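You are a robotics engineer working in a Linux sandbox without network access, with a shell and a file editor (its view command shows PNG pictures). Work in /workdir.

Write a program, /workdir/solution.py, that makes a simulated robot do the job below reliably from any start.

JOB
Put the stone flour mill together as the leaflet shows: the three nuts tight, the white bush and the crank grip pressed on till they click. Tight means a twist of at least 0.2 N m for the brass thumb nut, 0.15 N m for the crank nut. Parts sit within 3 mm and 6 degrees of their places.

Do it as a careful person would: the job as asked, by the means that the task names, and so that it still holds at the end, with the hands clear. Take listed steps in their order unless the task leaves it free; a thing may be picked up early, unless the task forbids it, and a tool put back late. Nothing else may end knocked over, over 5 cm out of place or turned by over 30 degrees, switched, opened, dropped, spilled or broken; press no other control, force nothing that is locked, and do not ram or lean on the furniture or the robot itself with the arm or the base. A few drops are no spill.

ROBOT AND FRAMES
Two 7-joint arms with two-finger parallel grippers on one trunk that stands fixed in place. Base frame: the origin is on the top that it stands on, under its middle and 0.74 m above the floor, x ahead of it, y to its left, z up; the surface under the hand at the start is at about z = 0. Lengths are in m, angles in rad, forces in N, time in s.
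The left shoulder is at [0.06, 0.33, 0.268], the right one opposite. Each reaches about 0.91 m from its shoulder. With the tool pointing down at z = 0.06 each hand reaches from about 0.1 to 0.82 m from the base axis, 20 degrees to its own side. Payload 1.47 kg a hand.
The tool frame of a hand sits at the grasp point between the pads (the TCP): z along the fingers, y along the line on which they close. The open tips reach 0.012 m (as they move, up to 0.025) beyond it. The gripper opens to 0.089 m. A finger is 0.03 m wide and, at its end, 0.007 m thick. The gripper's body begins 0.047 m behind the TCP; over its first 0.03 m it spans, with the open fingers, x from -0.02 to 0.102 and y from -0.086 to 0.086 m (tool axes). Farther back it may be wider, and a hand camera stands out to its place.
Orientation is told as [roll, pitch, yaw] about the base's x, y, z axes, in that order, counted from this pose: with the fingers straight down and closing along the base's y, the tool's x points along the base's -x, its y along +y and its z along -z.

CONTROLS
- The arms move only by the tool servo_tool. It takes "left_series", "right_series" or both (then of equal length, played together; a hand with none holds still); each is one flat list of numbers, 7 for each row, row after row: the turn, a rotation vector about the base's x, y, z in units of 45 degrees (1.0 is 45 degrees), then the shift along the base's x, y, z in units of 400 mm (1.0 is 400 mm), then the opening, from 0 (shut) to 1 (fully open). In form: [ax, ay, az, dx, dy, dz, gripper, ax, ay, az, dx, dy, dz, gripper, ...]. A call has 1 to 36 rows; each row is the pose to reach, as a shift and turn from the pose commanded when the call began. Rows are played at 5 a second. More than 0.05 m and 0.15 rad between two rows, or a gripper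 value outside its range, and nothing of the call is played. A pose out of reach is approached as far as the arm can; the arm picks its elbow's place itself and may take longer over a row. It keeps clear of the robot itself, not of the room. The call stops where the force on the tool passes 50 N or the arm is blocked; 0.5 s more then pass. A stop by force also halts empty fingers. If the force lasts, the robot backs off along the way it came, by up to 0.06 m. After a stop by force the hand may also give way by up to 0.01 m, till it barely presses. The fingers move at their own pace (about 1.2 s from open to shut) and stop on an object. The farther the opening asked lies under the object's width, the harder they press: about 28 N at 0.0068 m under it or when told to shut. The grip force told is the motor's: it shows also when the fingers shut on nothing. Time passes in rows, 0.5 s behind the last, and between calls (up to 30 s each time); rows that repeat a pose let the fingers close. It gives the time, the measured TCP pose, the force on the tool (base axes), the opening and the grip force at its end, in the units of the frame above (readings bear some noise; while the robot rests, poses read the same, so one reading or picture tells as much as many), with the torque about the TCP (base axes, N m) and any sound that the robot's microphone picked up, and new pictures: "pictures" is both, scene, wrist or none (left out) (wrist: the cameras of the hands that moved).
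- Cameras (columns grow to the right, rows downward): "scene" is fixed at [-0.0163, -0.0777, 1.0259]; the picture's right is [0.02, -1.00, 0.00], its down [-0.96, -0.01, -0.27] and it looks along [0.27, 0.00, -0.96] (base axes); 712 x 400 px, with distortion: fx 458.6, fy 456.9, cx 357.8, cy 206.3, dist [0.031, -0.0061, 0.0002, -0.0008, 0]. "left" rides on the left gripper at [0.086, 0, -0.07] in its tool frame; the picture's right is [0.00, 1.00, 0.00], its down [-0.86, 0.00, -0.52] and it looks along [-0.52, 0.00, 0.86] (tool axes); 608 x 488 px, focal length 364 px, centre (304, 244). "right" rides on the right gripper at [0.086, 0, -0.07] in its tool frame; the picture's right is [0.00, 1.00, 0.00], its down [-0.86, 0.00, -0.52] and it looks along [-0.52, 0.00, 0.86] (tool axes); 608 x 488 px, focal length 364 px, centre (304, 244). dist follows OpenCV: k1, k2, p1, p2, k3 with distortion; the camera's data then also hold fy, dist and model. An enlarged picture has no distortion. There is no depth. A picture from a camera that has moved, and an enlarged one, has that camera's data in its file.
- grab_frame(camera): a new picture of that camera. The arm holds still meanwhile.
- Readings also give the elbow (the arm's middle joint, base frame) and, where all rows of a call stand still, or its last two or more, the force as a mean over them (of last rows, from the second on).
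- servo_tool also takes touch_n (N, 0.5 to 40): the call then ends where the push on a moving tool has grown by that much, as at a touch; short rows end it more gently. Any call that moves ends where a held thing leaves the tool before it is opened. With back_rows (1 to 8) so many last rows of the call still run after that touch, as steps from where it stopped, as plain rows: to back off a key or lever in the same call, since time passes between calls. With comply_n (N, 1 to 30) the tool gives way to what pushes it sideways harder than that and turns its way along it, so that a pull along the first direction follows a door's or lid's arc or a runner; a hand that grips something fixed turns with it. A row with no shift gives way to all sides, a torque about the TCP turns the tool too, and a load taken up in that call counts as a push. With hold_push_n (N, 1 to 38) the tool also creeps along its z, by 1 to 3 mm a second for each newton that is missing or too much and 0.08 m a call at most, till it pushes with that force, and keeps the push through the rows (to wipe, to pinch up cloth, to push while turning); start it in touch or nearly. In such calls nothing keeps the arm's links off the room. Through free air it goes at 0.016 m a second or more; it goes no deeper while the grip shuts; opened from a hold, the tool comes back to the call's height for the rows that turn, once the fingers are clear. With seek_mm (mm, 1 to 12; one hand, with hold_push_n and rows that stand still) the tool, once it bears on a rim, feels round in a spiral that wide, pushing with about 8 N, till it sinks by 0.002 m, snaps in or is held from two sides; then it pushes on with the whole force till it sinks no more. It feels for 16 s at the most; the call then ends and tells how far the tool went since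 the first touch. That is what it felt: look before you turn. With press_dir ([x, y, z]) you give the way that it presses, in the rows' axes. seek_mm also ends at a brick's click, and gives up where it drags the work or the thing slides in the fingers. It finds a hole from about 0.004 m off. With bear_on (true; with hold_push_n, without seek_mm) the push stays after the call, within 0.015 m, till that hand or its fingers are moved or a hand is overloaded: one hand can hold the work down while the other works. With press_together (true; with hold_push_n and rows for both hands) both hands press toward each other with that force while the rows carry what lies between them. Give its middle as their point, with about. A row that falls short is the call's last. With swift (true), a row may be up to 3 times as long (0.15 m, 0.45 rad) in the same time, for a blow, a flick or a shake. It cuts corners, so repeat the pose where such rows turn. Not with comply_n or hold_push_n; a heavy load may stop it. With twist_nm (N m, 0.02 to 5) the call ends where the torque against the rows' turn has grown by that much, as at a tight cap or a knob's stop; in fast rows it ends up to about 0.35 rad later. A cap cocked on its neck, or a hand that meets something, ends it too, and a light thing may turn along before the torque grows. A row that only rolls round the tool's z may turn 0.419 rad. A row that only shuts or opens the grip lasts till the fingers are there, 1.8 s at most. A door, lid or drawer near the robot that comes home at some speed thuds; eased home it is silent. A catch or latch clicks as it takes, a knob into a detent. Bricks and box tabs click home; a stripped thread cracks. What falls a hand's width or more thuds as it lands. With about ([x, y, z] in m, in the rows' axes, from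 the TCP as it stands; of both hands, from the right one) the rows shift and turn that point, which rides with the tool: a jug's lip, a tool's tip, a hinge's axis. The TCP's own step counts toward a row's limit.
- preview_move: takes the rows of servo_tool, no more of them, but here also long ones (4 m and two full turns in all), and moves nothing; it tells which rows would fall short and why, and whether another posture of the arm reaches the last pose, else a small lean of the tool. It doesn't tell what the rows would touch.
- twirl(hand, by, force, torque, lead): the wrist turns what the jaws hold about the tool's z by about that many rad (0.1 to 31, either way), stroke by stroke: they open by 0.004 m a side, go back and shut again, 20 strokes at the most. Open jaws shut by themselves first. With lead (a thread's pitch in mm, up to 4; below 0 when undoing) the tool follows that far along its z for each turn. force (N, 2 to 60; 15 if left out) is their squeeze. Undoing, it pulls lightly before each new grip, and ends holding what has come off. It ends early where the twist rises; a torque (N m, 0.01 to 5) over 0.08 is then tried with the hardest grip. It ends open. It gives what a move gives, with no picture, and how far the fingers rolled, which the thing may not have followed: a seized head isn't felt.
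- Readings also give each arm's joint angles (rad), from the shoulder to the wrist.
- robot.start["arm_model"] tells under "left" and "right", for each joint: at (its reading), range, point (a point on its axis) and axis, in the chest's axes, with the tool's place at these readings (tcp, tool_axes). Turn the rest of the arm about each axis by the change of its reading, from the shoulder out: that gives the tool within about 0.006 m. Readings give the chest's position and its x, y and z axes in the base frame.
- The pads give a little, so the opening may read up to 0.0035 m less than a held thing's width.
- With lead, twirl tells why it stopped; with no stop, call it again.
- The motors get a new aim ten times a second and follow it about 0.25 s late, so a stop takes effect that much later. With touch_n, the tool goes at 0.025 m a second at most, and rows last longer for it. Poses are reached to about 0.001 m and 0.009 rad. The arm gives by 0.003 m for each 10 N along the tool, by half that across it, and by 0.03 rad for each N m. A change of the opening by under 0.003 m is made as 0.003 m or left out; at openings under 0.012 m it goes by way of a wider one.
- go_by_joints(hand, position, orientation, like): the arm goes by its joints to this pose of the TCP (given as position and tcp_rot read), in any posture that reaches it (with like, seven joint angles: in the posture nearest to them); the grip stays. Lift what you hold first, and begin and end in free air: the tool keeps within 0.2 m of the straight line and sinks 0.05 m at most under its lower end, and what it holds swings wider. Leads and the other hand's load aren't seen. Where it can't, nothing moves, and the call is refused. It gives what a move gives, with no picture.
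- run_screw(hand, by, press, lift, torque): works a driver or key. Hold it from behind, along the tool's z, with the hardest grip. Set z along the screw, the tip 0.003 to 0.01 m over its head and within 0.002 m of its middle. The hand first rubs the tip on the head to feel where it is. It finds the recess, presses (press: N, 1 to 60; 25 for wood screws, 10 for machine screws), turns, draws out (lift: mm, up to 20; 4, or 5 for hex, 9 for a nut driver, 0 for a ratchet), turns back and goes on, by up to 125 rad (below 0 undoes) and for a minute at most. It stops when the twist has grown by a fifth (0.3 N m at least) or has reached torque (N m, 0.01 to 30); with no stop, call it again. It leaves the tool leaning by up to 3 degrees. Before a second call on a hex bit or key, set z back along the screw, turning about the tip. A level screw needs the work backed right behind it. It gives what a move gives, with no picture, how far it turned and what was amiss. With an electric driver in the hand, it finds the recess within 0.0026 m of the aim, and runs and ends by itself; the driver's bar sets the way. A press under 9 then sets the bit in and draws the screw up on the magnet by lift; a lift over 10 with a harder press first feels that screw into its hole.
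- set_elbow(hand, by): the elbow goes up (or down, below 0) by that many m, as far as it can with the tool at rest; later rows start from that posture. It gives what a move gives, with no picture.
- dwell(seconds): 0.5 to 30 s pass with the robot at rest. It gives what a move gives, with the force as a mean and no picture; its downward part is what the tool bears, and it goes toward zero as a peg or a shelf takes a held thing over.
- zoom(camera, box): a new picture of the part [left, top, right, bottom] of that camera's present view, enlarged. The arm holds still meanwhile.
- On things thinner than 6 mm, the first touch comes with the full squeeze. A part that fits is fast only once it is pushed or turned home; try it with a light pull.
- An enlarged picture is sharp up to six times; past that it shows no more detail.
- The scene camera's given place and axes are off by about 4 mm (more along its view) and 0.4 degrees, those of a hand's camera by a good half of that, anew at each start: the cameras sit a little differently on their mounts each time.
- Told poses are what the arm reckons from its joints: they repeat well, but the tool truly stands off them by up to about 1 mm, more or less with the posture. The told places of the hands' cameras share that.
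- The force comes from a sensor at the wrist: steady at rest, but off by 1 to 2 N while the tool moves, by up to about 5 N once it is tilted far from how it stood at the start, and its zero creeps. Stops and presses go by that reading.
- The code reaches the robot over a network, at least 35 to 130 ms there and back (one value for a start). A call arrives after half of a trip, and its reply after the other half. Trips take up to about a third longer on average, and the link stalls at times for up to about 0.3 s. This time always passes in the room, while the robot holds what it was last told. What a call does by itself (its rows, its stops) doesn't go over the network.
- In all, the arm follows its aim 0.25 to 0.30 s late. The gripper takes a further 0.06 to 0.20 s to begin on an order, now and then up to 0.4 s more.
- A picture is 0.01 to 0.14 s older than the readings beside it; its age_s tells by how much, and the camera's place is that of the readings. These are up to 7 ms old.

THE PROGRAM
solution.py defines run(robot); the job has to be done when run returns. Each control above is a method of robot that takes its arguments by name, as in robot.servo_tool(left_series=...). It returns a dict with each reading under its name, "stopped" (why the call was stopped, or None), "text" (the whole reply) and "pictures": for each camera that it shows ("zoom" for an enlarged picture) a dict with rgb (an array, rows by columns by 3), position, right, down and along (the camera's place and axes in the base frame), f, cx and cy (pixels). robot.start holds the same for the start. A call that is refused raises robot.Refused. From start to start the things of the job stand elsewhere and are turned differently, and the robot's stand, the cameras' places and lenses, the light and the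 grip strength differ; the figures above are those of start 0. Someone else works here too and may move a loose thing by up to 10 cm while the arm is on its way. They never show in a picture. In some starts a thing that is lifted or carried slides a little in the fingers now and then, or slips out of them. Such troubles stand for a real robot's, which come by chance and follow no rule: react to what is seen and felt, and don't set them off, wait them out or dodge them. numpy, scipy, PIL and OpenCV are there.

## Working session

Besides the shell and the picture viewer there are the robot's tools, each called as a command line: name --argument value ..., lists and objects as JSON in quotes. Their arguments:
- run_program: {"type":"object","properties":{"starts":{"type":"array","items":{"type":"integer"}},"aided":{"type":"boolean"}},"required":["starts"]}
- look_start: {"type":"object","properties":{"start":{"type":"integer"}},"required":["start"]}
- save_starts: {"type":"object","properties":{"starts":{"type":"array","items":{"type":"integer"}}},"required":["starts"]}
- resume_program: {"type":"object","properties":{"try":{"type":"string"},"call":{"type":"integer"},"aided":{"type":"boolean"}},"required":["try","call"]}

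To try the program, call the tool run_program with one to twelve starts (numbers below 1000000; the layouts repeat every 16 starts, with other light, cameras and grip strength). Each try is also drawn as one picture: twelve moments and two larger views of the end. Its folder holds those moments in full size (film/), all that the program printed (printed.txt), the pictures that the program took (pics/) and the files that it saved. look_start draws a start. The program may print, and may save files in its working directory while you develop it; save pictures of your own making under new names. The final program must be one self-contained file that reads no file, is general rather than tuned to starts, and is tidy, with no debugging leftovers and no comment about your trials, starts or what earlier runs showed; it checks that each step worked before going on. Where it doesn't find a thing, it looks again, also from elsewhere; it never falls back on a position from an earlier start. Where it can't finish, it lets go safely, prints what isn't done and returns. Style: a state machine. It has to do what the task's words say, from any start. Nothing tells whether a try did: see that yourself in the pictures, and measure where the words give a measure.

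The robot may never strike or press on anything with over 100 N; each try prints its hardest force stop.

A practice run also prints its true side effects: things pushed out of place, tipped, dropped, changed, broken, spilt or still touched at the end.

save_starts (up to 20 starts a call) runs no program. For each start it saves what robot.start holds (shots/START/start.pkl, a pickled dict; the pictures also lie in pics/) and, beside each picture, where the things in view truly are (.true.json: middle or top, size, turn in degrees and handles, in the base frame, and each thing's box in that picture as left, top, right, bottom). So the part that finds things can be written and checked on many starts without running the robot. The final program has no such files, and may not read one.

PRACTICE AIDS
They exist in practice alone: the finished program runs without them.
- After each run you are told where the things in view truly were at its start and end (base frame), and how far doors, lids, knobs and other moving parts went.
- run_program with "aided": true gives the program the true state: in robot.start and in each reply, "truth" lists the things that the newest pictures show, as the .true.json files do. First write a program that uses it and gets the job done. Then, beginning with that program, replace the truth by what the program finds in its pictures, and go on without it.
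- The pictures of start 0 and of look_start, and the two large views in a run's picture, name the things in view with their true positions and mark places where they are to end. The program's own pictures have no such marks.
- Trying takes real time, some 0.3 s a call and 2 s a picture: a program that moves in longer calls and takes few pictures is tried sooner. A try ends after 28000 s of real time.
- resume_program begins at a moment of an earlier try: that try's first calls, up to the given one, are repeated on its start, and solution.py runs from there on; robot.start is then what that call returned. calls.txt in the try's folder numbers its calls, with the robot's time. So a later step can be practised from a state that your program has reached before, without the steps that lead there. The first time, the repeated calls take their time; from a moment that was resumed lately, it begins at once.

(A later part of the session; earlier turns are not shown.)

View /workdir/runs/028_start38/film.png

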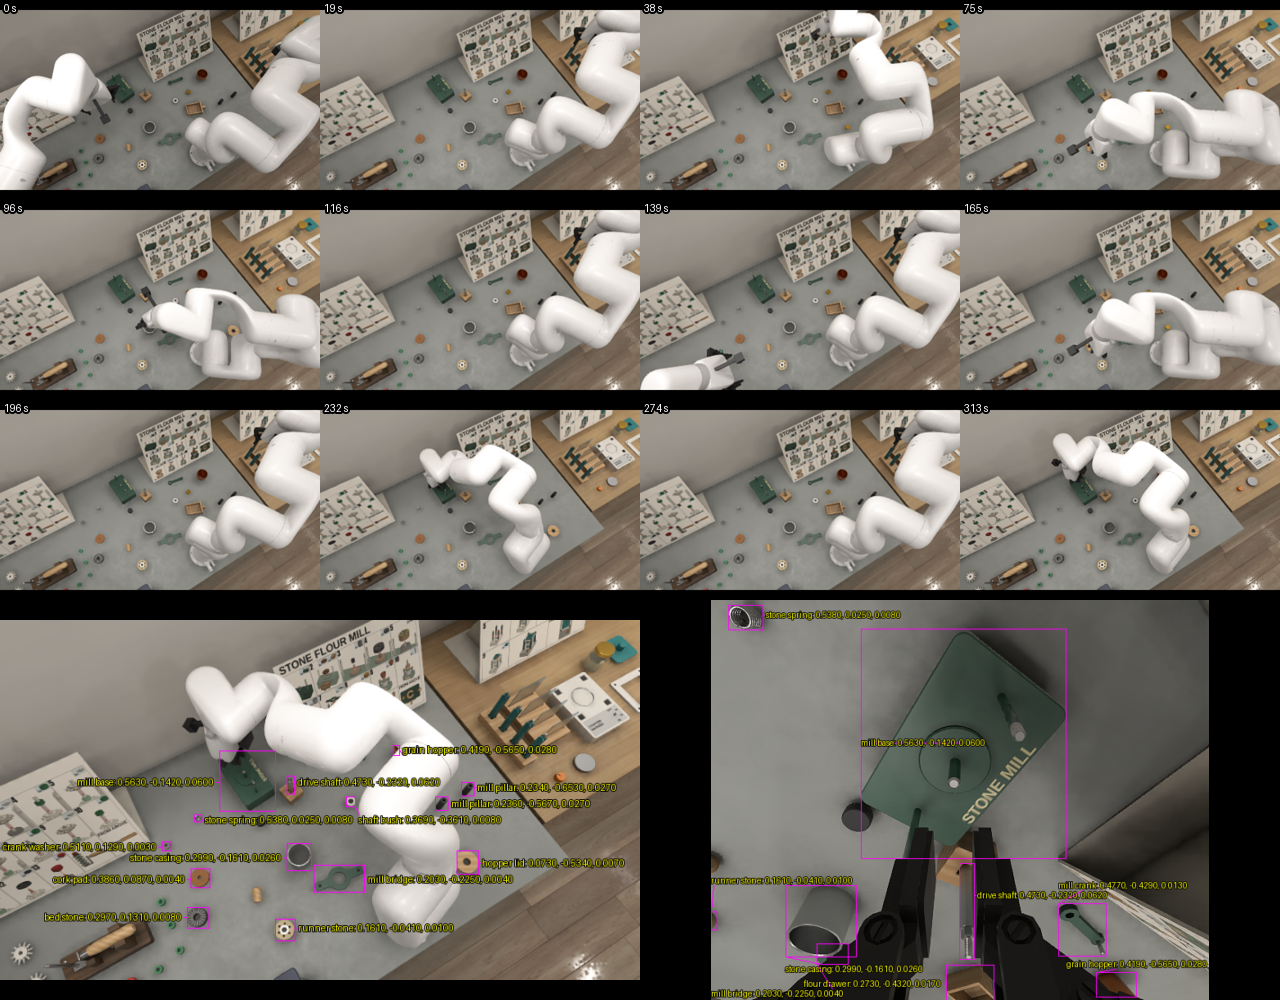

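```bash
cd /workdir/work; wc -l src/*.py devlog.py; cat src/a_geometry.py src/c_parts.py
```

```text
   272 src/a_geometry.py
   193 src/b_vision.py
   170 src/c_parts.py
   273 src/d_arm.py
   262 src/e_room.py
   271 src/f_find.py
   287 src/g_plan.py
   512 src/h_job.py
     4 src/z_run.py
   122 devlog.py
  2366 total
"""Assembles the stone flour mill as its leaflet shows.

The hand cameras survey the table, a wire model of each part is fitted to close
pictures before it is picked and again before it is fitted, and every fit is felt
and looked at before the state machine goes on to the leaflet's next step.
"""
import collections
import enum
import functools
import itertools
import math
from dataclasses import dataclass, field

import cv2
import numpy as np
from scipy.optimize import least_squares, linear_sum_assignment
from scipy.spatial.transform import Rotation

cv2.setNumThreads(1)
MM = 0.001
TURN = 2 * math.pi
UP = np.array([0.0, 0.0, 1.0])


# ---------------------------------------------------------------- geometry

def wrap(angle, period=TURN):
    """The angle brought into one period around zero."""
    return (angle + period / 2) % period - period / 2


def turned(vector):
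    return Rotation.from_rotvec(vector).as_matrix()


def turn_of(matrix):
    return Rotation.from_matrix(matrix).as_rotvec()


def about_z(angle):
    c, s = math.cos(angle), math.sin(angle)
    return np.array([[c, -s, 0.0], [s, c, 0.0], [0.0, 0.0, 1.0]])


def unit(vectors):
    return vectors / np.maximum(np.linalg.norm(vectors, axis=-1, keepdims=True), 1e-12)


def cross(a, b):
    return np.array([a[1] * b[2] - a[2] * b[1], a[2] * b[0] - a[0] * b[2], a[0] * b[1] - a[1] * b[0]])


def angle_about(axis, a, b):
    """The turn about an axis that takes one direction across it to another."""
    return math.atan2(cross(a, b) @ axis, a @ b)


def apart(a, b):
    """The distance between two points as seen from above."""
    return math.hypot(a[0] - b[0], a[1] - b[1])


class Pose:
    """A rigid placement; `a @ b` chains two, and calling one maps points."""

    def __init__(self, p=(0.0, 0.0, 0.0), R=None):
        self.p = np.array(p, float)
        self.R = np.eye(3) if R is None else np.array(R, float)

    def __matmul__(self, other):
        return Pose(self(other.p), self.R @ other.R)

    def __call__(self, points):
        return np.asarray(points) @ self.R.T + self.p

    @property
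    def inverse(self):
        return Pose(-self.R.T @ self.p, self.R.T)

    @property
    def yaw(self):
        """The heading, taken from the y axis."""
        return math.atan2(-self.R[0, 1], self.R[1, 1])

    @property
    def lean(self):
        """The angle between the z axis and straight up."""
        return math.acos(np.clip(self.R[2, 2], -1, 1))

    def shifted(self, by):
        return Pose(self.p + by, self.R)

    def raised(self, by):
        return Pose(self.p + by * UP, self.R)

    def advanced(self, by):
        return Pose(self.p + by * self.R[:, 2], self.R)

    def angle_to(self, other):
        return math.acos(min(max((np.sum(self.R * other.R) - 1) / 2, -1), 1))

    def spun(self, angle, around=None):
        """Turned about the vertical through a point (its own origin if none is given)."""
        around = self.p if around is None else around
        return Pose(around + about_z(angle) @ (self.p - around), about_z(angle) @ self.R)


def flat(x, y, z=0.0, yaw=0.0):
    return Pose((x, y, z), about_z(yaw))


# ---------------------------------------------------------------- solids (sizes in mm)

def arc(radius, start=0.0, end=360.0, at=(0.0, 0.0), count=None):
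    count = count or max(3, round(abs(end - start) / 7.5) + 1)
    angles = np.radians(np.linspace(start, end, count))
    return np.column_stack([at[0] + radius * np.cos(angles), at[1] + radius * np.sin(angles)])


def hexagon(across_flats):
    return arc(across_flats / math.sqrt(3), 30, 390, count=7)


def rectangle(x0, x1, y0, y1, corner=0.0):
    if not corner:
        return np.array([(x1, y1), (x0, y1), (x0, y0), (x1, y0)], float)
    centres = [(x1 - corner, y1 - corner), (x0 + corner, y1 - corner),
               (x0 + corner, y0 + corner), (x1 - corner, y0 + corner)]
    return np.vstack([arc(corner, 90 * i, 90 * i + 90, c, 5) for i, c in enumerate(centres)])


def along(points, step, closed=True):
    """Evenly spaced points and directions on a polyline."""
    points = np.vstack([points, points[:1]]) if closed else np.asarray(points)
    legs = np.diff(points, axis=0)
    ends = np.concatenate([[0.0], np.cumsum(np.linalg.norm(legs, axis=1))])
    count = max(1, round(ends[-1] / step))
    marks = (np.arange(count) + 0.5) * ends[-1] / count
    leg = np.clip(np.searchsorted(ends, marks) - 1, 0, len(legs) - 1)
    ways = unit(legs[leg])
    return points[leg] + ways * (marks - ends[leg])[:, None], ways


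def level(loop, z):
    return np.column_stack([loop, np.full(len(loop), z)])


class Stencil:
    """Tells which points of a plane lie well within an outline that may have holes."""
    CELL = 0.15 * MM

    def __init__(self, loops):
        self.low = loops[0].min(0) - 3 * self.CELL
        size = np.ceil((loops[0].max(0) - self.low) / self.CELL).astype(int) + 4
        image = np.zeros(size[::-1], np.uint8)
        for i, loop in enumerate(loops):
            corners = np.round(((loop - self.low) / self.CELL - 0.5) * 16).astype(np.int32)
            cv2.fillPoly(image, [corners], int(i == 0), shift=4)
        self.image = cv2.erode(image, np.ones((3, 3), np.uint8)).astype(bool)

    def holds(self, a, b):
        rows, columns = self.image.shape
        i = np.clip((b - self.low[1]) / self.CELL, 0, rows - 1).astype(np.int32)
        j = np.clip((a - self.low[0]) / self.CELL, 0, columns - 1).astype(np.int32)
        return self.image[i, j]


class Lathe:
    """A solid of revolution: a closed profile of (radius, height), anticlockwise."""

    def __init__(self, profile, at=(0.0, 0.0)):
        self.profile = np.array(profile, float) * MM
        self.at = np.array([at[0], at[1], 0.0]) * MM
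        section = self.profile.copy()
        section[section[:, 0] == 0, 0] = -MM
        self.stencil = Stencil([section])
        radius = self.profile[:, 0].max()
        self.low = self.at + (-radius, -radius, self.profile[:, 1].min())
        self.high = self.at + (radius, radius, self.profile[:, 1].max())

    def holds(self, points):
        q = points - self.at
        return self.stencil.holds(np.hypot(q[..., 0], q[..., 1]), q[..., 2])

    def edges(self, eye, step):
        eye = eye - self.at
        bearing, distance = math.atan2(eye[1], eye[0]), math.hypot(eye[0], eye[1])
        for (r0, z0), (r1, z1) in zip(self.profile, np.roll(self.profile, -1, axis=0)):
            if r0 > 0:
                angles = np.linspace(0, TURN, max(12, round(TURN * r0 / step)), endpoint=False)
                c, s = np.cos(angles), np.sin(angles)
                yield self.at + level(np.column_stack([c, s]) * r0, z0), level(np.column_stack([-s, c]), 0.0)
            if r0 > 0 and z1 - z0 > 2 * MM:
                grazing = (r0 + (r1 - r0) / (z1 - z0) * (eye[2] - z0)) / max(distance, 1e-9)
                for side in (-1, 1) if abs(grazing) < 1 else ():
                    angle = bearing + side * math.acos(grazing)
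                    c, s = math.cos(angle), math.sin(angle)
                    yield along(self.at + [(r0 * c, r0 * s, z0), (r1 * c, r1 * s, z1)], step, False)


class Prism:
    """An outline with holes, drawn out between two heights."""

    def __init__(self, loops, z0, z1):
        self.loops = [np.array(loop, float) * MM for loop in loops]
        self.stencil = Stencil(self.loops)
        self.low = np.append(self.loops[0].min(0), z0 * MM)
        self.high = np.append(self.loops[0].max(0), z1 * MM)

    def holds(self, points):
        between = (points[..., 2] > self.low[2] + 0.1 * MM) & (points[..., 2] < self.high[2] - 0.1 * MM)
        return between & self.stencil.holds(points[..., 0], points[..., 1])

    def edges(self, eye, step):
        for loop in self.loops:
            yield along(level(loop, self.low[2]), step)
            yield along(level(loop, self.high[2]), step)
            if len(loop) <= 7:
                for x, y in loop[:6]:
                    yield along(np.array([(x, y, self.low[2]), (x, y, self.high[2])]), step, False)


class Wire:
    """A line on a surface, with no body of its own."""

    def __init__(self, points, closed=True):
        self.points, self.closed = np.array(points, float) * MM, closed
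        self.low, self.high = self.points.min(0), self.points.max(0)

    def holds(self, points):
        return np.zeros(points.shape[:-1], bool)

    def edges(self, eye, step):
        yield along(self.points, step, self.closed)


class Box:
    """A plain body that hides and obstructs, but has no edges to fit."""

    def __init__(self, x0, x1, y0, y1, z0, z1):
        self.low, self.high = np.sort(np.array([(x0, y0, z0), (x1, y1, z1)], float) * MM, axis=0)

    def holds(self, points):
        return np.ones(points.shape[:-1], bool)


def block(x0, x1, y0, y1, z0, z1):
    return Prism([rectangle(x0, x1, y0, y1)], z0, z1)


def tube(inner, outer, z0, z1, bevel=0.0, at=(0.0, 0.0)):
    """A tube or rod whose top is bevelled on the outside."""
    top = [(outer, z1 - bevel), (outer - bevel, z1)] if bevel else [(outer, z1)]
    return Lathe([(inner, z0), (outer, z0), *top, (inner, z1)], at)


def hidden(points, eye, bodies):
    """Which points are out of an eye's sight behind bodies, each a (solids, pose) pair."""
    out = np.zeros(len(points), bool)
    for solids, pose in bodies:
        local = pose.inverse(points)
        ways = unit(pose.inverse(eye) - local)
        slope = 1 / np.where(np.abs(ways) < 1e-9, 1e-9, ways)
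        for solid in solids:
            a, b = (solid.low - local) * slope, (solid.high - local) * slope
            enter, leave = np.maximum(np.minimum(a, b).max(1), 0.3 * MM), np.maximum(a, b).min(1)
            i = np.flatnonzero((leave > enter) & ~out)
            if len(i):
                share = np.linspace(0, 1, 40) ** 1.4
                depth = enter[i, None] + (leave - enter)[i, None] * share
                out[i] = solid.holds(local[i, None] + depth[..., None] * ways[i, None]).any(1)
    return out


# ---------------------------------------------------------------- the kit (sizes in mm)

SIXTH = TURN / 6
THREAD = 1 * MM
ALL_ROUND = tuple(range(0, 360, 15))


class Hold:
    """Where the jaws can take an upright part: its width there, the place of their tips, their headings."""

    def __init__(self, width, tips, at=(0, 0), headings=ALL_ROUND):
        self.width, self.spot, self.headings = width * MM, np.array([*at, tips]) * MM, np.radians(headings)
        self.opening = self.width + min(16 * MM, 2 * self.width + 8 * MM)


class Kind:
    """A sort of part: its shape upright on its foot, its colour against the table's (lightness, red and blue on a
    log scale, and how much they vary), its holds (the first is the one for fitting it), and the turn after
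    which it looks the same (none if it is round)."""

    def __init__(self, name, solids, colour, holds, period=0.0):
        self.name, self.solids, self.holds, self.period = name, solids, holds, period
        self.colour, gloss = np.array(colour[:3]), colour[3]
        self.shades = np.array([0.2 * gloss, *(0.025 + 0.1 * gloss * np.abs(self.colour[1:]))])
        self.low = np.min([solid.low for solid in solids], axis=0)
        self.high = np.max([solid.high for solid in solids], axis=0)
        self.middle, self.height = (self.low + self.high) / 2, self.high[2]
        self.corners = np.array(list(itertools.product(*zip(self.low, self.high))))


def ring(outer, height, bevel, inner, lead_in):
    return Lathe([(inner, 0), (outer, 0), (outer, height - bevel), (outer - bevel, height),
                  (inner + lead_in, height), (inner, height - lead_in)])


def knob(radius, height):
    return Lathe([(0, 0), (7, 0), (7, 5), (radius, 5), (radius, height - 0.9), (radius - 0.9, height), (0, height)])


def base_solids():
    return [Prism([rectangle(-72, 72, -45, 45, 8)], 0, 46), Prism([rectangle(-71, 71, -44, 44, 7)], 46, 47),
            tube(0, 26.1, 47, 51, 1.2), tube(0, 3.9, 51, 81.5, 1.2),
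            *(tube(0, 2.95, 47, 119.3, 1.0, (x, 0)) for x in (-54, 54)),
            Wire([(-29.8, -45.02, 3), (29.8, -45.02, 3), (29.8, -45.02, 39), (-29.8, -45.02, 39)])]


def drawer_solids():
    """The origin lies where the front plate meets the box."""
    return [Prism([rectangle(-27.3, 27.3, 0, 77.2), rectangle(-24.2, 24.2, 0.01, 74.1)], 0, 27.3),
            block(-24.2, 24.2, 0, 74.1, 0, 3.2), block(-33.6, 33.6, -5.8, 0, 0, 32.6),
            Prism([rectangle(-5.8, 5.8, -27.7, -5.8, 2)], 6, 25.3)]


def runner_solids():
    return [Lathe([(10.5, 0), (23.7, 0), (23.7, 19), (22.7, 20), (10.5, 20)]),
            Prism([arc(10.45), hexagon(12.3)], 10, 20), tube(4.2, 10.45, 0, 10),
            *(Wire(level(arc(2.9, at=at), 20)) for at in arc(14.4, 0, 300, count=6))]


def bridge_solids():
    half = np.vstack([[(38, -10.9), (65.2, -12.5), (65.2, 12.5), (38, 10.9)], arc(29.8, 21.5, 158.5, count=24)])
    return [Prism([np.vstack([half, -half]), arc(16.5), arc(3.8, at=(54, 0)), arc(3.8, at=(-54, 0))], 0, 7.5)]


def crank_solids():
    outline = np.vstack([arc(11.9, 34.3, 325.7, count=40), arc(9, -132, 132, (72, 0), 34)])
    return [Prism([outline, hexagon(10.5)], 0, 7.7), tube(0, 3, 7.7, 25.3, 0.9, (72, 0))]


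def shaft_solids():
    return [Prism([hexagon(11.5)], 1, 10), tube(0, 7, 10, 93.1), Prism([hexagon(10)], 93.1, 99.2),
            Prism([hexagon(8.4)], 100.5, 100.7), tube(0, 3, 100.7, 114.7, 1.0)]


def hopper_solids():
    return [Lathe([(12.5, 0), (15.5, 0), (15.5, 5), (18, 5), (29.6, 36), (29.6, 56), (27.6, 56), (26.6, 55),
                   (26.6, 36), (12.5, 5)])]


def plug(bore, stem, step, flange, height):
    return Lathe([(bore, 0), (stem, 0), (stem, step), (flange, step), (flange, height - 0.85),
                  (flange - 0.85, height), (bore, height)])


def grip_solids():
    return [Lathe([(3.2, 0), (8.9, 0), (10.85, 1.9), (10.85, 19.2), (12.3, 28), (10.8, 35), (6.1, 37.5), (0, 37.5),
                   (0, 20), (3.2, 20)])]


ACROSS, LENGTHWISE, SLANTING = (0, 180), (90, 270), (-35, 35, 145, 215)
PIN = (72, 0)
GREEN, WOOD, BLACK, STEEL = (-0.4, -0.1, 0.01, 1), (-0.05, 0.19, -0.2, 1.3), (-0.7, 0, 0.01, 1.3), (-0.1, 0, 0, 1.6)
BASE = Kind("base", base_solids(), GREEN, [Hold(7.8, 55, headings=ACROSS + SLANTING)], TURN)
CORK = Kind("cork pad", [ring(23.7, 8, 0.5, 4.25, 1)], (-0.24, 0.31, -0.32, 1), [Hold(47.2, 1.5)])
DRAWER = Kind("drawer", drawer_solids(), WOOD, [Hold(11.6, 7, (0, -23), LENGTHWISE), Hold(54.6, 8, (0, 35), LENGTHWISE),
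                                                Hold(3.1, 10, (0, 75.6), ACROSS)], TURN)
SPRING = Kind("spring", [tube(4.9, 6.6, 1.3, 14.8)], STEEL, [Hold(14, 3)])
BED = Kind("bed stone", [ring(23.7, 16, 0.9, 7.9, 1)], (-0.35, 0.01, 0, 1), [Hold(48, 3)])
RUNNER = Kind("runner stone", runner_solids(), (0.12, 0.11, -0.14, 1), [Hold(48, 4)], SIXTH)
PILLAR = Kind("pillar", [ring(8.75, 53, 0.5, 3.5, 0.7)], BLACK, [Hold(18, 30)])
CASING = Kind("casing", [ring(29.7, 53, 0.7, 26.7, 0.7)], (-0.35, 0, 0, 1.3), [Hold(59.6, 30)])
BRIDGE = Kind("bridge", bridge_solids(), GREEN, [Hold(59, 1.3, headings=ACROSS), Hold(59, 1.3, headings=SLANTING)],
              TURN / 2)
NUT = Kind("brass nut", [knob(12.35, 17)], (-0.1, 0.38, -0.55, 3), [Hold(25.4, 6)])
HOPPER = Kind("hopper", hopper_solids(), (-1.0, 0.52, -0.44, 2), [Hold(59.8, 37)])
SHAFT = Kind("shaft", shaft_solids(), STEEL, [Hold(14, 80)], SIXTH)
LID = Kind("lid", [Lathe([(9.4, 0), (26, 0), (26, 6), (29.7, 6), (29.7, 13.1), (28.9, 13.9), (10.3, 13.9),
                          (9.4, 13)])], WOOD, [Hold(59, 7)])
BUSH = Kind("bush", [plug(7.3, 9, 7.5, 13.25, 15.9)], (0.32, 0.02, -0.01, 1), [Hold(26.8, 9)])
CRANK = Kind("crank", crank_solids(), GREEN, [Hold(13.8, 1.3, (29, 0), ACROSS), Hold(24, 1.3, headings=SLANTING)], TURN)
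WASHER = Kind("washer", [ring(10.55, 4.8, 0.4, 3.45, 0.6)], (0.2, 0.01, 0.01, 2), [Hold(21.2, 0.9)])
CRANK_NUT = Kind("crank nut", [knob(13.3, 17.2)], BLACK, [Hold(27.2, 6)])
GRIP = Kind("crank grip", grip_solids(), WOOD, [Hold(24.6, 20)])
HOLDER = Kind("shaft in its holder", [Prism([rectangle(-24, 24, -24, 24, 2), rectangle(-8, 8, -8, 8)], 0, 31.5),
                                      tube(0, 7, 31.5, 98), tube(0, 3, 98, 119.7)], WOOD, [], TURN / 4)


class State(enum.Enum):
    SURVEY = "look over the table and find the parts"
    CHOOSE = "work out what is to be done next"
    LOCATE = "look at a part from close by"
    SEARCH = "give up the place where a part was thought to be"
    GRASP = "pick it up"
    SET_DOWN = "put it on a free spot of the table"
    ALIGN = "bring it over the mill and measure both"
    INSERT = "lower it to its seat"
    SLIDE = "push the drawer in"
    CHECK = "let go and see that it sits"
    TIGHTEN = "turn a nut tight"
    PRESS = "press the bush home"
    SQUEEZE = "squeeze the grip home"
    FINISH = "set the crank as the leaflet shows it"
    RECOVER = "get clear after trouble"
    LEAVE = "take the hands away and report"


class Step:
    """One part's fitting. Its seat lies in the frame of the part it ends on (the height in that of the base);
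    it meets the part it slips over at the entry height, is set with so much push (N),
    and may rest proud of its seat until it is made fast."""

    def __init__(self, kind, at, entry, onto=BASE, over=None, push=12.0, fasten=None, proud=0.0, twist=0.0):
        self.kind, self.at, self.entry, self.proud = kind, np.array(at) * MM, entry * MM, proud * MM
        self.onto, self.over, self.push, self.fasten, self.twist = onto, over or onto, push, fasten, twist
        self.period = SIXTH if kind is CRANK else kind.period


LEAFLET = [
    Step(CORK, (0, 0, 51), 81.5),
    Step(DRAWER, (0, -45, 5), 5, push=6),
    Step(SPRING, (0, 0, 59), 81.5),
    Step(BED, (0, 0, 59), 78),
    Step(RUNNER, (0, 0, 75.5), 81.5),
    Step(PILLAR, (54, 0, 47), 119),
    Step(PILLAR, (-54, 0, 47), 119),
    Step(CASING, (0, 0, 47), 95.5),
    Step(BRIDGE, (0, 0, 100), 119),
    Step(NUT, (54, 0, 107.5), 119, fasten=State.TIGHTEN, proud=6.5, twist=0.2),
    Step(NUT, (-54, 0, 107.5), 119, fasten=State.TIGHTEN, proud=6.5, twist=0.2),
    Step(HOPPER, (0, 0, 102.3), 107.5, BRIDGE),
    Step(SHAFT, (0, 0, 83.4), 95.5, RUNNER),
    Step(LID, (0, 0, 152.3), 158.3, HOPPER),
    Step(BUSH, (0, 0, 158.3), 176.5, LID, SHAFT, fasten=State.PRESS, proud=1.2),
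    Step(CRANK, (0, 0, 176.3), 183, SHAFT, push=5),
    Step(WASHER, (0, 0, 184.2), 198, SHAFT),
    Step(CRANK_NUT, (0, 0, 188.6), 198, SHAFT, fasten=State.TIGHTEN, proud=5.8, twist=0.15),
    Step(GRIP, (*PIN, 184.2), 201.6, CRANK, push=2.5, fasten=State.SQUEEZE, proud=1.5),
]
```

```bash
cd /workdir/work; cat src/h_job.py | head -420
```

```text
# ---------------------------------------------------------------- the state machine

SEEN = 0.33
PATIENCE = 12
STROKE = 4.8
ELBOW_OUT = 1.4
STATIONS = ((0.29, 0.66, 2), (0.30, 0.46, 3), (0.53, 0.48, 2), (0.56, 0.20, 2), (0.46, 0.05, 1), (0.30, 0.30, 1),
            (0.26, 0.14, 2), (0.20, 0.06, 1))
UNKNOWN_TABLE = [column(0.1, 0, 0.15, half=(0.15, 1)), column(0.55, 0, CLUTTER_TOP, half=(0.3, 1)),
                 column(0.78, 0, 1, half=(0.1, 1))]


def hover_over(tool, thing):
    return tool.raised(max(0.03, thing.top + 0.055 - tool.p[2]))


class Job:
    """Each state is a method that does its work and returns the next state."""

    def __init__(self, robot):
        self.robot = robot
        self.arms = [Arm(robot, side) for side in SIDES]
        self.room = Room(self.arms)
        self.planner = Planner(self.room)
        self.step = self.errand = self.sought = self.first_sight = None
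        self.setbacks, self.rounds, self.surveys = collections.Counter(), collections.Counter(), 0
        self.finished = False

    def run(self, state=State.SURVEY):
        while state:
            try:
                state = getattr(self, state.name.lower())()
            except (Trouble, self.robot.Refused) as trouble:
                self.note_setback(f"could not {state.value}: {trouble}")
                state = {State.RECOVER: State.LEAVE, State.LEAVE: None}.get(state, State.RECOVER)

    def note_setback(self, text, weight=1):
        print(f"{self.step.kind.name if self.step else 'mill'}: {text}")
        self.setbacks[self.step] += weight

    @property
    def worn_out(self):
        return self.setbacks[self.step] + self.rounds[self.step] / 4 > PATIENCE

    # -- moving

    def travel(self, arm, goal):
        """Takes a hand and its load to a pose in free air."""
        if np.linalg.norm(goal.p - arm.aim.p) < 0.045 and goal.angle_to(arm.aim) < 0.3:
            there = arm.move(goal, 0.02)
        else:
            if abs(arm.joints[2]) > ELBOW_OUT:
                arm.move(arm.within_reach(Pose((*arm.aim.p[:2], 0.52), arm.aim.R)))
            points = hand_points(max(arm.width, arm.opening))
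            if arm.load:
                points = np.vstack([points, arm.in_hand(part_points(arm.load.kind))])
            route = Space(self.room, arm, (arm.load,), self.room.other(arm).aim).route(goal, points)
            there = route and self.follow(arm, *route, goal)
        if not there:
            if not arm.reply["stopped"]:
                self.room.denied.append((arm, goal))
            raise Trouble(f"the {arm.side} hand did not get there")

    @staticmethod
    def follow(arm, rise, swings, goal):
        def reach(pose):
            return np.linalg.norm(pose.p - arm.aim.p) < 2 * MM or arm.move(pose)

        return reach(rise) and all(itertools.starmap(arm.swing_to, swings)) and reach(goal)

    def park(self, arm):
        if apart(arm.tool.p, arm.parking.p) > 0.02:
            self.travel(arm, arm.parking)

    def take_over(self, arm):
        self.park(self.room.other(arm))
        self.planner.busy = arm

    @staticmethod
    def descend(arm, tool, opening):
        """Comes down to a pose with the jaws at an opening, ready to stop at a touch."""
        arm.opening, arm.retreat = opening, arm.aim
        legs = [(tool.raised(0.02), 0.02), (tool, 5 * MM)]
        arm.play([arm.aim] + path(arm.aim, legs), touch_n=8)
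        if np.linalg.norm(arm.tool.p - tool.p) > 2.5 * MM:
            raise Trouble("something is in the fingers' way")

    @staticmethod
    def let_go(arm, thing, opening):
        """Opens the jaws and rises to where the camera has the part in view."""
        arm.load, arm.retreat, arm.opening = None, None, opening
        arm.play([arm.aim] + path(arm.aim, [(arm.aim.raised(0.01), 0.01), (hover_over(arm.aim, thing), 0.025)]))

    # -- looking

    def measure(self, thing, guess, view, search):
        """Fits a part that rests on something to a close picture."""
        turns = np.radians(((-8, -4, 0, 4, 8) if search > 5 * MM else (-3, 0, 3)) if thing.period else (0,))
        freedom = Freedom((search, search, 0), (5 * MM, 5 * MM, 0, 0, 0, 0.1 if thing.period else 0),
                          [(0, 0, turn) for turn in turns])
        return fit_model(thing.kind.solids, guess, [view], freedom, self.room.bodies(thing))

    def sight(self, arm, thing, search, turns=(0.0,)):
        """Looks at a part, which may be turned by any of these angles; notes where it is,
        and tells whether it was there."""
        view, fits = arm.close_view(thing.corners, search + 2 * MM), []
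        for turn in turns:
            fit = self.measure(thing, thing.pose.spun(turn, thing.middle), view, search)
            fits.append((fit.share * (0.96 if turn else 1.0), fit))
        fit = max(fits, key=lambda pair: pair[0])[1]
        if fit.share < SEEN or fit.count < 25:
            return False
        if thing.kind is BASE:
            self.room.move_mill(fit.pose)
        else:
            thing.pose = fit.pose
        return True

    @staticmethod
    def measure_load(arm, view, guess, search=0.0):
        """Fits the held part, free to have slid and swung between the pads; the pose is in the tool's frame."""
        kind = arm.load.kind
        turns = [(0, turn, 0) for turn in (np.linspace(-0.3, 0.3, 7) if search else (0,))]
        freedom = Freedom((search, 0, search), (3 * MM, 0.5 * MM, 3 * MM, 0.003, 0.1, 0.05 if kind.period else 0),
                          turns, arm.tool.R)
        fit = fit_model(kind.solids, arm.tool @ guess, [view], freedom)
        return Fit(arm.tool.inverse @ fit.pose, fit.share, fit.count)

    def mind_load(self, arm):
        """Sees whether the held part still sits as it was taken, and notes it if it has slid."""
        if arm.width < self.errand.hold.width - 3 * MM:
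            raise Trouble("it is no longer held")
        first, kind = self.first_sight, arm.load.kind
        view = arm.close_view(arm.load.corners, 8 * MM)
        fit = self.measure_load(arm, view, first.pose)
        if fit.share < 0.85 * first.share:
            wide = self.measure_load(arm, view, first.pose, 8 * MM)
            fit = wide if wide.share > 1.15 * fit.share else fit
        if fit.share < 0.15:
            raise Trouble("it can't be made out in the fingers")
        if np.linalg.norm(fit.pose(kind.middle) - first.pose(kind.middle)) > MM or fit.pose.angle_to(first.pose) > 0.04:
            arm.in_hand = fit.pose @ first.pose.inverse @ arm.in_hand
            arm.load.pose, self.first_sight = arm.tool @ arm.in_hand, fit

    def lookout(self, arm, above, mate):
        """The pose next to this one from which the held part hides least of its mate."""
        space, choices = Space(self.room, arm), []
        for back, side in itertools.product((0, 0.015, 0.03, 0.045), (0, -0.025, 0.025)):
            tool = above.shifted(above.R @ (-back, side, 0))
            bodies = [(arm.load.kind.solids, tool @ arm.in_hand), *self.room.bodies(mate)]
            if space.comfort(tool) > 0 or back == side == 0:
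                count = len(contour(mate.kind.solids, mate.pose, arm.view_of(arm.lens, tool), 3 * MM, bodies)[0])
                choices.append(((count + 20) * (1 - 5 * math.hypot(back, side)), tool))
        return max(choices, key=lambda choice: choice[0])[1]

    def goal(self, mate):
        """The errand's goal on the mill as that has last been seen."""
        seat, period = self.room.seat(self.step, mate), self.step.period
        turn = wrap(self.errand.goal.yaw - seat.yaw)
        return seat.spun(turn - wrap(turn, period) if period else turn)

    def photograph(self, arm):
        """Shots from all over one side of the table, from other places each time."""
        self.take_over(arm)
        back, aside = 0.02 * (self.surveys % 3), 0.04 * (self.surveys % 2)
        stations = [hand_pose((x - back * (x > 0.4), arm.sign * (y + aside), 0.33 + 0.1 * bool(arm.load)),
                              arm.sign * quarters * TURN / 4, 0.35) for x, y, quarters in STATIONS]
        pictures = []
        for station in stations if apart(arm.aim.p, arm.parking.p) < 0.1 else stations[::-1]:
            if Space(self.room, arm).ease(station, hand_points(OPEN), 0.0) > 0:
                self.travel(arm, station)
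                if not arm.load and arm.opening < OPEN:
                    arm.set_opening(OPEN)
                pictures.append((arm.picture(), arm.tool, np.vstack([each.spine for each in self.arms])))
        return arm.shots(pictures)

    # -- the states

    def survey(self):
        room, sought = self.room, self.sought
        room.clutter = UNKNOWN_TABLE
        order = sorted(self.arms, key=lambda arm: arm is not self.planner.busy)
        albums = [self.photograph(arm) for arm in order]
        shots, held = albums[0] + albums[1], [arm.load for arm in self.arms]
        for thing in room.loose:
            if thing is sought or (thing not in held and sum(shot.sees_through(thing) for shot in shots) > 1):
                room.things.remove(thing)
        if sought and sought.kind is BASE:
            self.find_mill(shots)
        found = find_parts(room.missing, room.things, room, shots, 1.0)
        if not self.surveys:
            for arm, album, tilt in zip(order, albums, camera_tilts(albums, found)):
                arm.mount = arm.mount @ tilt
                for shot in album:
                    shot.view.pose = shot.view.pose @ tilt
        room.add(found, shots)
        room.add(find_parts(room.missing, room.things, room, shots, 0.7), shots)
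        map_room(room, shots)
        self.sought, self.surveys = None, self.surveys + 1
        if room.missing:
            self.note_setback("not found: " + ", ".join(kind.name for kind in room.missing), 3)
            room.upset = True
            return State.LEAVE if self.worn_out else State.SURVEY
        return State.ALIGN if any(held) else State.CHOOSE

    def find_mill(self, shots):
        room = self.room
        for base in find_parts([BASE], room.loose, room, shots, 0.7):
            room.move_mill(lettered_way(base, shots))

    def search(self):
        self.note_setback(f"the {self.sought.kind.name} is not where it was")
        self.room.doubts.append(Thing(self.sought.kind, self.sought.pose))
        return State.RECOVER if self.worn_out else State.SURVEY

    def choose(self):
        for self.step in LEAFLET:
            thing = self.room.done(self.step)
            if thing and (thing.fast or not self.step.fasten):
                continue
            self.rounds[self.step] += 1
            if self.worn_out:
                return State.LEAVE
            if thing:
                return self.step.fasten
            self.errand = self.planner.errand_for(self.step)
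            if not self.errand:
                self.note_setback("found no way to bring it", 3)
                return State.SURVEY
            return State.LOCATE
        self.step = None
        return State.LEAVE if self.worn_out else State.FINISH

    def locate(self):
        errand = self.errand
        arm, thing, before = errand.arm, errand.thing, errand.thing.pose
        self.take_over(arm)
        if arm.opening > errand.hold.opening + 5 * MM:
            arm.set_opening(errand.hold.opening)
        self.travel(arm, hover_over(thing.pose @ errand.grasp, thing))
        alike = {SIXTH: (-SIXTH / 3, SIXTH / 3), TURN: () if thing.kind is BASE else (math.pi,)}.get(thing.period, ())
        if not self.sight(arm, thing, 12 * MM, (0.0, *alike)):
            self.sought = thing
            return State.SEARCH
        moved = apart(before(thing.kind.middle), thing.middle) > 5 * MM or before.angle_to(thing.pose) > 0.1
        return State.CHOOSE if moved else State.GRASP

    def grasp(self):
        errand = self.errand
        arm, thing, hold = errand.arm, errand.thing, errand.hold
        self.descend(arm, thing.pose @ errand.grasp, hold.opening)
        arm.set_opening(0.0)
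        if abs(arm.width - hold.width) > 2.5 * MM:
            raise Trouble(f"the jaws closed to {arm.width / MM:.0f} mm")
        view = arm.close_view(thing.corners, 8 * MM)
        fit = self.measure(thing, thing.pose, view, 2 * MM)
        arm.load, arm.in_hand = thing, arm.tool.inverse @ (fit.pose if fit.share > SEEN else thing.pose)
        self.first_sight = self.measure_load(arm, view, arm.in_hand)
        if not arm.move(arm.aim.raised(0.035), 0.012):
            raise Trouble("it did not come along")
        arm.retreat = None
        return State.ALIGN if errand.step else State.SET_DOWN

    def set_down(self):
        errand = self.errand
        arm, thing, goal = errand.arm, errand.thing, errand.goal
        self.travel(arm, goal.raised(0.03) @ arm.in_hand.inverse)
        if not self.worn_out:
            self.mind_load(arm)
        legs = [(goal.raised(0.01), 5 * MM), (goal.raised(-0.006), 1.2 * MM)]
        arm.play(path(arm.aim, [(pose @ arm.in_hand.inverse, step) for pose, step in legs]), touch_n=5)
        thing.pose = goal
        self.let_go(arm, thing, errand.hold.opening)
        if self.sight(arm, thing, 6 * MM) or self.worn_out:
            return State.CHOOSE
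        self.sought = thing
        return State.SEARCH

    def align(self):
        room, step, arm = self.room, self.step, self.errand.arm
        goal = self.goal(step.over)
        if step.kind is DRAWER:
            self.travel(arm, drawn_out(goal, DRAWER_RUN + 0.01).raised(0.012) @ arm.in_hand.inverse)
        else:
            above = goal.raised(self.over_mill(goal) - goal.p[2]) @ arm.in_hand.inverse
            self.travel(arm, self.lookout(arm, above, room.fitted(step.over)))
        self.mind_load(arm)
        if not self.sight(arm, room.base, 8 * MM):
            self.sought = room.base
            return State.SEARCH
        for mate in dict.fromkeys((step.onto, step.over)):
            if mate not in (BASE, RUNNER):
                self.sight(arm, room.fitted(mate), 4 * MM)
        return State.SLIDE if step.kind is DRAWER else State.INSERT

    def over_mill(self, goal):
        """The height at which the held part passes over all of the mill."""
        return max(thing.top for thing in self.room.mill) + 0.012

    def insert(self):
        step, arm = self.step, self.errand.arm
        start, end = self.goal(step.over), self.goal(step.onto)
        gentle = step.push < 8

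        def tool(pose, height):
            return pose.raised(height - pose.p[2]) @ arm.in_hand.inverse

        def short():
            return arm.load.pose.p[2] - end.p[2]

        rest = end.p[2]
        legs = [(tool(start, self.over_mill(start)), 0.02), (tool(start, step.entry + 3 * MM), 5 * MM)]
        if step.entry > rest + 0.01:
            legs += [(tool(start, step.entry - 4 * MM), MM), (tool(end, rest + 5 * MM), 5 * MM)]
        last = (tool(end, rest + (0.5 * MM if step.kind is GRIP else -4 * MM)), MM)
        arm.play(path(arm.aim, [*legs, last]), touch_n=step.push)
        if short() > 1.8 * MM and not gentle and self.setbacks[step]:
            arm.play([arm.aim] * 3, hold_push_n=9, seek_mm=3)
            arm.move(arm.aim.raised(-max(short(), 0) - 4 * MM), 2 * MM, touch_n=step.push)
        if short() <= 1.8 * MM:
            return State.CHECK
        self.note_setback(f"it stuck {short() / MM:.0f} mm over its seat")
        arm.move(arm.aim.raised(self.over_mill(start) - arm.load.pose.p[2]), 0.01)
        return State.ALIGN if self.setbacks[step] % 3 else State.RECOVER

    def slide(self):
        arm, end = self.errand.arm, self.goal(BASE)
        marks = ((DRAWER_RUN, 5 * MM), (0.068, 1.5 * MM), (0.004, 5 * MM), (-0.004, MM))
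        legs = [(drawn_out(end, out) @ arm.in_hand.inverse, step) for out, step in marks]
        arm.play(path(arm.aim, legs), touch_n=self.step.push)
        short = (end.p - arm.load.pose.p) @ end.R[:, 1]
        if short <= 1.8 * MM:
            return State.CHECK
        self.note_setback(f"it stuck {short / MM:.0f} mm before its place")
        arm.move(arm.aim.shifted((short - DRAWER_RUN - 0.01) * end.R[:, 1]), 0.01)
        return State.ALIGN if self.setbacks[self.step] % 3 else State.RECOVER

    def check(self):
        room, step, errand = self.room, self.step, self.errand
        arm, thing = errand.arm, errand.thing
        thing.pose = self.goal(step.onto)
        self.let_go(arm, thing, errand.hold.opening)
        seen = self.sight(arm, thing, 5 * MM)
        if seen and apart(thing.pose.p, room.seat(step).p) > 2.5 * MM:
            self.sight(arm, room.base, 8 * MM)
        if seen and apart(thing.pose.p, room.seat(step).p) < 3.5 * MM:
            thing.step = step
            print(f"{step.kind.name}: in place")
            return State.CHOOSE
        self.note_setback("it does not sit in its place")
        self.sought = None if seen else thing
        return State.CHOOSE if seen else State.SEARCH

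    def come_over(self, arm, thing, tool):
        """Takes a hand over a round part on the mill, and returns its working pose as set right by close looks."""
        before = thing.pose.p
        self.travel(arm, hover_over(tool, thing))
        if not self.sight(arm, self.room.base, 8 * MM):
            raise Trouble("the mill is not where it was")
        self.sight_twice(arm, thing)
        return tool.shifted(thing.pose.p - before)

    def sight_twice(self, arm, thing):
        """Finds the place and the height of a part under the hand by looking at it from opposite sides."""
        across, targets = [], []
        for wind in sorted((-TURN / 4, TURN / 4), key=lambda wind: abs(wind + arm.sign * arm.joints[6])):
            arm.wind_to(wind)
            fit = self.measure(thing, thing.pose, arm.close_view(thing.corners, 8 * MM), 6 * MM)
            if fit.share < SEEN:
                raise Trouble(f"the {thing.kind.name} is not where it was")
            middle = fit.pose(thing.kind.middle)
            ray = unit(middle - arm.tool(arm.mount.p))
            across.append(np.eye(3) - np.outer(ray, ray))
            targets.append(across[-1] @ middle)
        thing.pose = thing.pose.shifted(np.linalg.solve(sum(across), sum(targets)) - thing.middle)

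    def clamp_crank(self, width, nut):
        """Closes a level hand over and under the crank's end; returns that arm and the other hand's pose."""
        crank = self.room.fitted(CRANK)
        own = [thing for thing in self.room.mill if thing.kind in (CRANK, GRIP, CRANK_NUT)]
        ease, arm, tool, partner = self.planner.clamp(crank.pose, width, *own, nut=nut)
        if ease <= 0:
            raise Trouble("no hand gets at the crank")
        self.take_over(arm)
        arm.set_opening(width + 0.018)
        self.travel(arm, tool.advanced(-STAND_OFF))
        arm.retreat = arm.aim
        if not arm.move(tool, 5 * MM, touch_n=8):
            raise Trouble("something is in the fingers' way")
        arm.set_opening(0.0)
        if abs(arm.width - width) > 3 * MM:
            raise Trouble(f"the jaws closed to {arm.width / MM:.0f} mm")
        return arm, partner

    @staticmethod
    def run_down(arm, nut):
        """Spins a nut down in long strokes, slowly on its last turn, till it resists."""
        fall = THREAD * STROKE / TURN
        for _ in range(12):
            nut.pose, arm.opening = nut.pose.raised(-fall), nut.kind.holds[0].width + 8 * MM
            arm.wind_to(-STROKE / 2)
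            arm.opening = 0.0
            arm.play([arm.aim, arm.aim.raised(-fall)])
            if not arm.roll(STROKE, 0.4 if nut.pose.p[2] > nut.step.at[2] + THREAD else 0.18, twist_nm=0.12):
                break
        arm.opening = nut.kind.holds[0].width + 8 * MM
        arm.wind_to(0.0)

    def tighten(self):
        step, nut, holder = self.step, self.room.done(self.step), None
        hold = nut.kind.holds[0]
        if nut.kind is CRANK_NUT:
            holder, tool = self.clamp_crank(CRANK.height, True)
            arm = self.room.other(holder)
            tool = grasp_pose(nut.pose(hold.spot), hold, tool.yaw)
        else:
            _, arm, tool = self.planner.over(nut.pose(hold.spot), hold, (nut,))
            self.take_over(arm)
```

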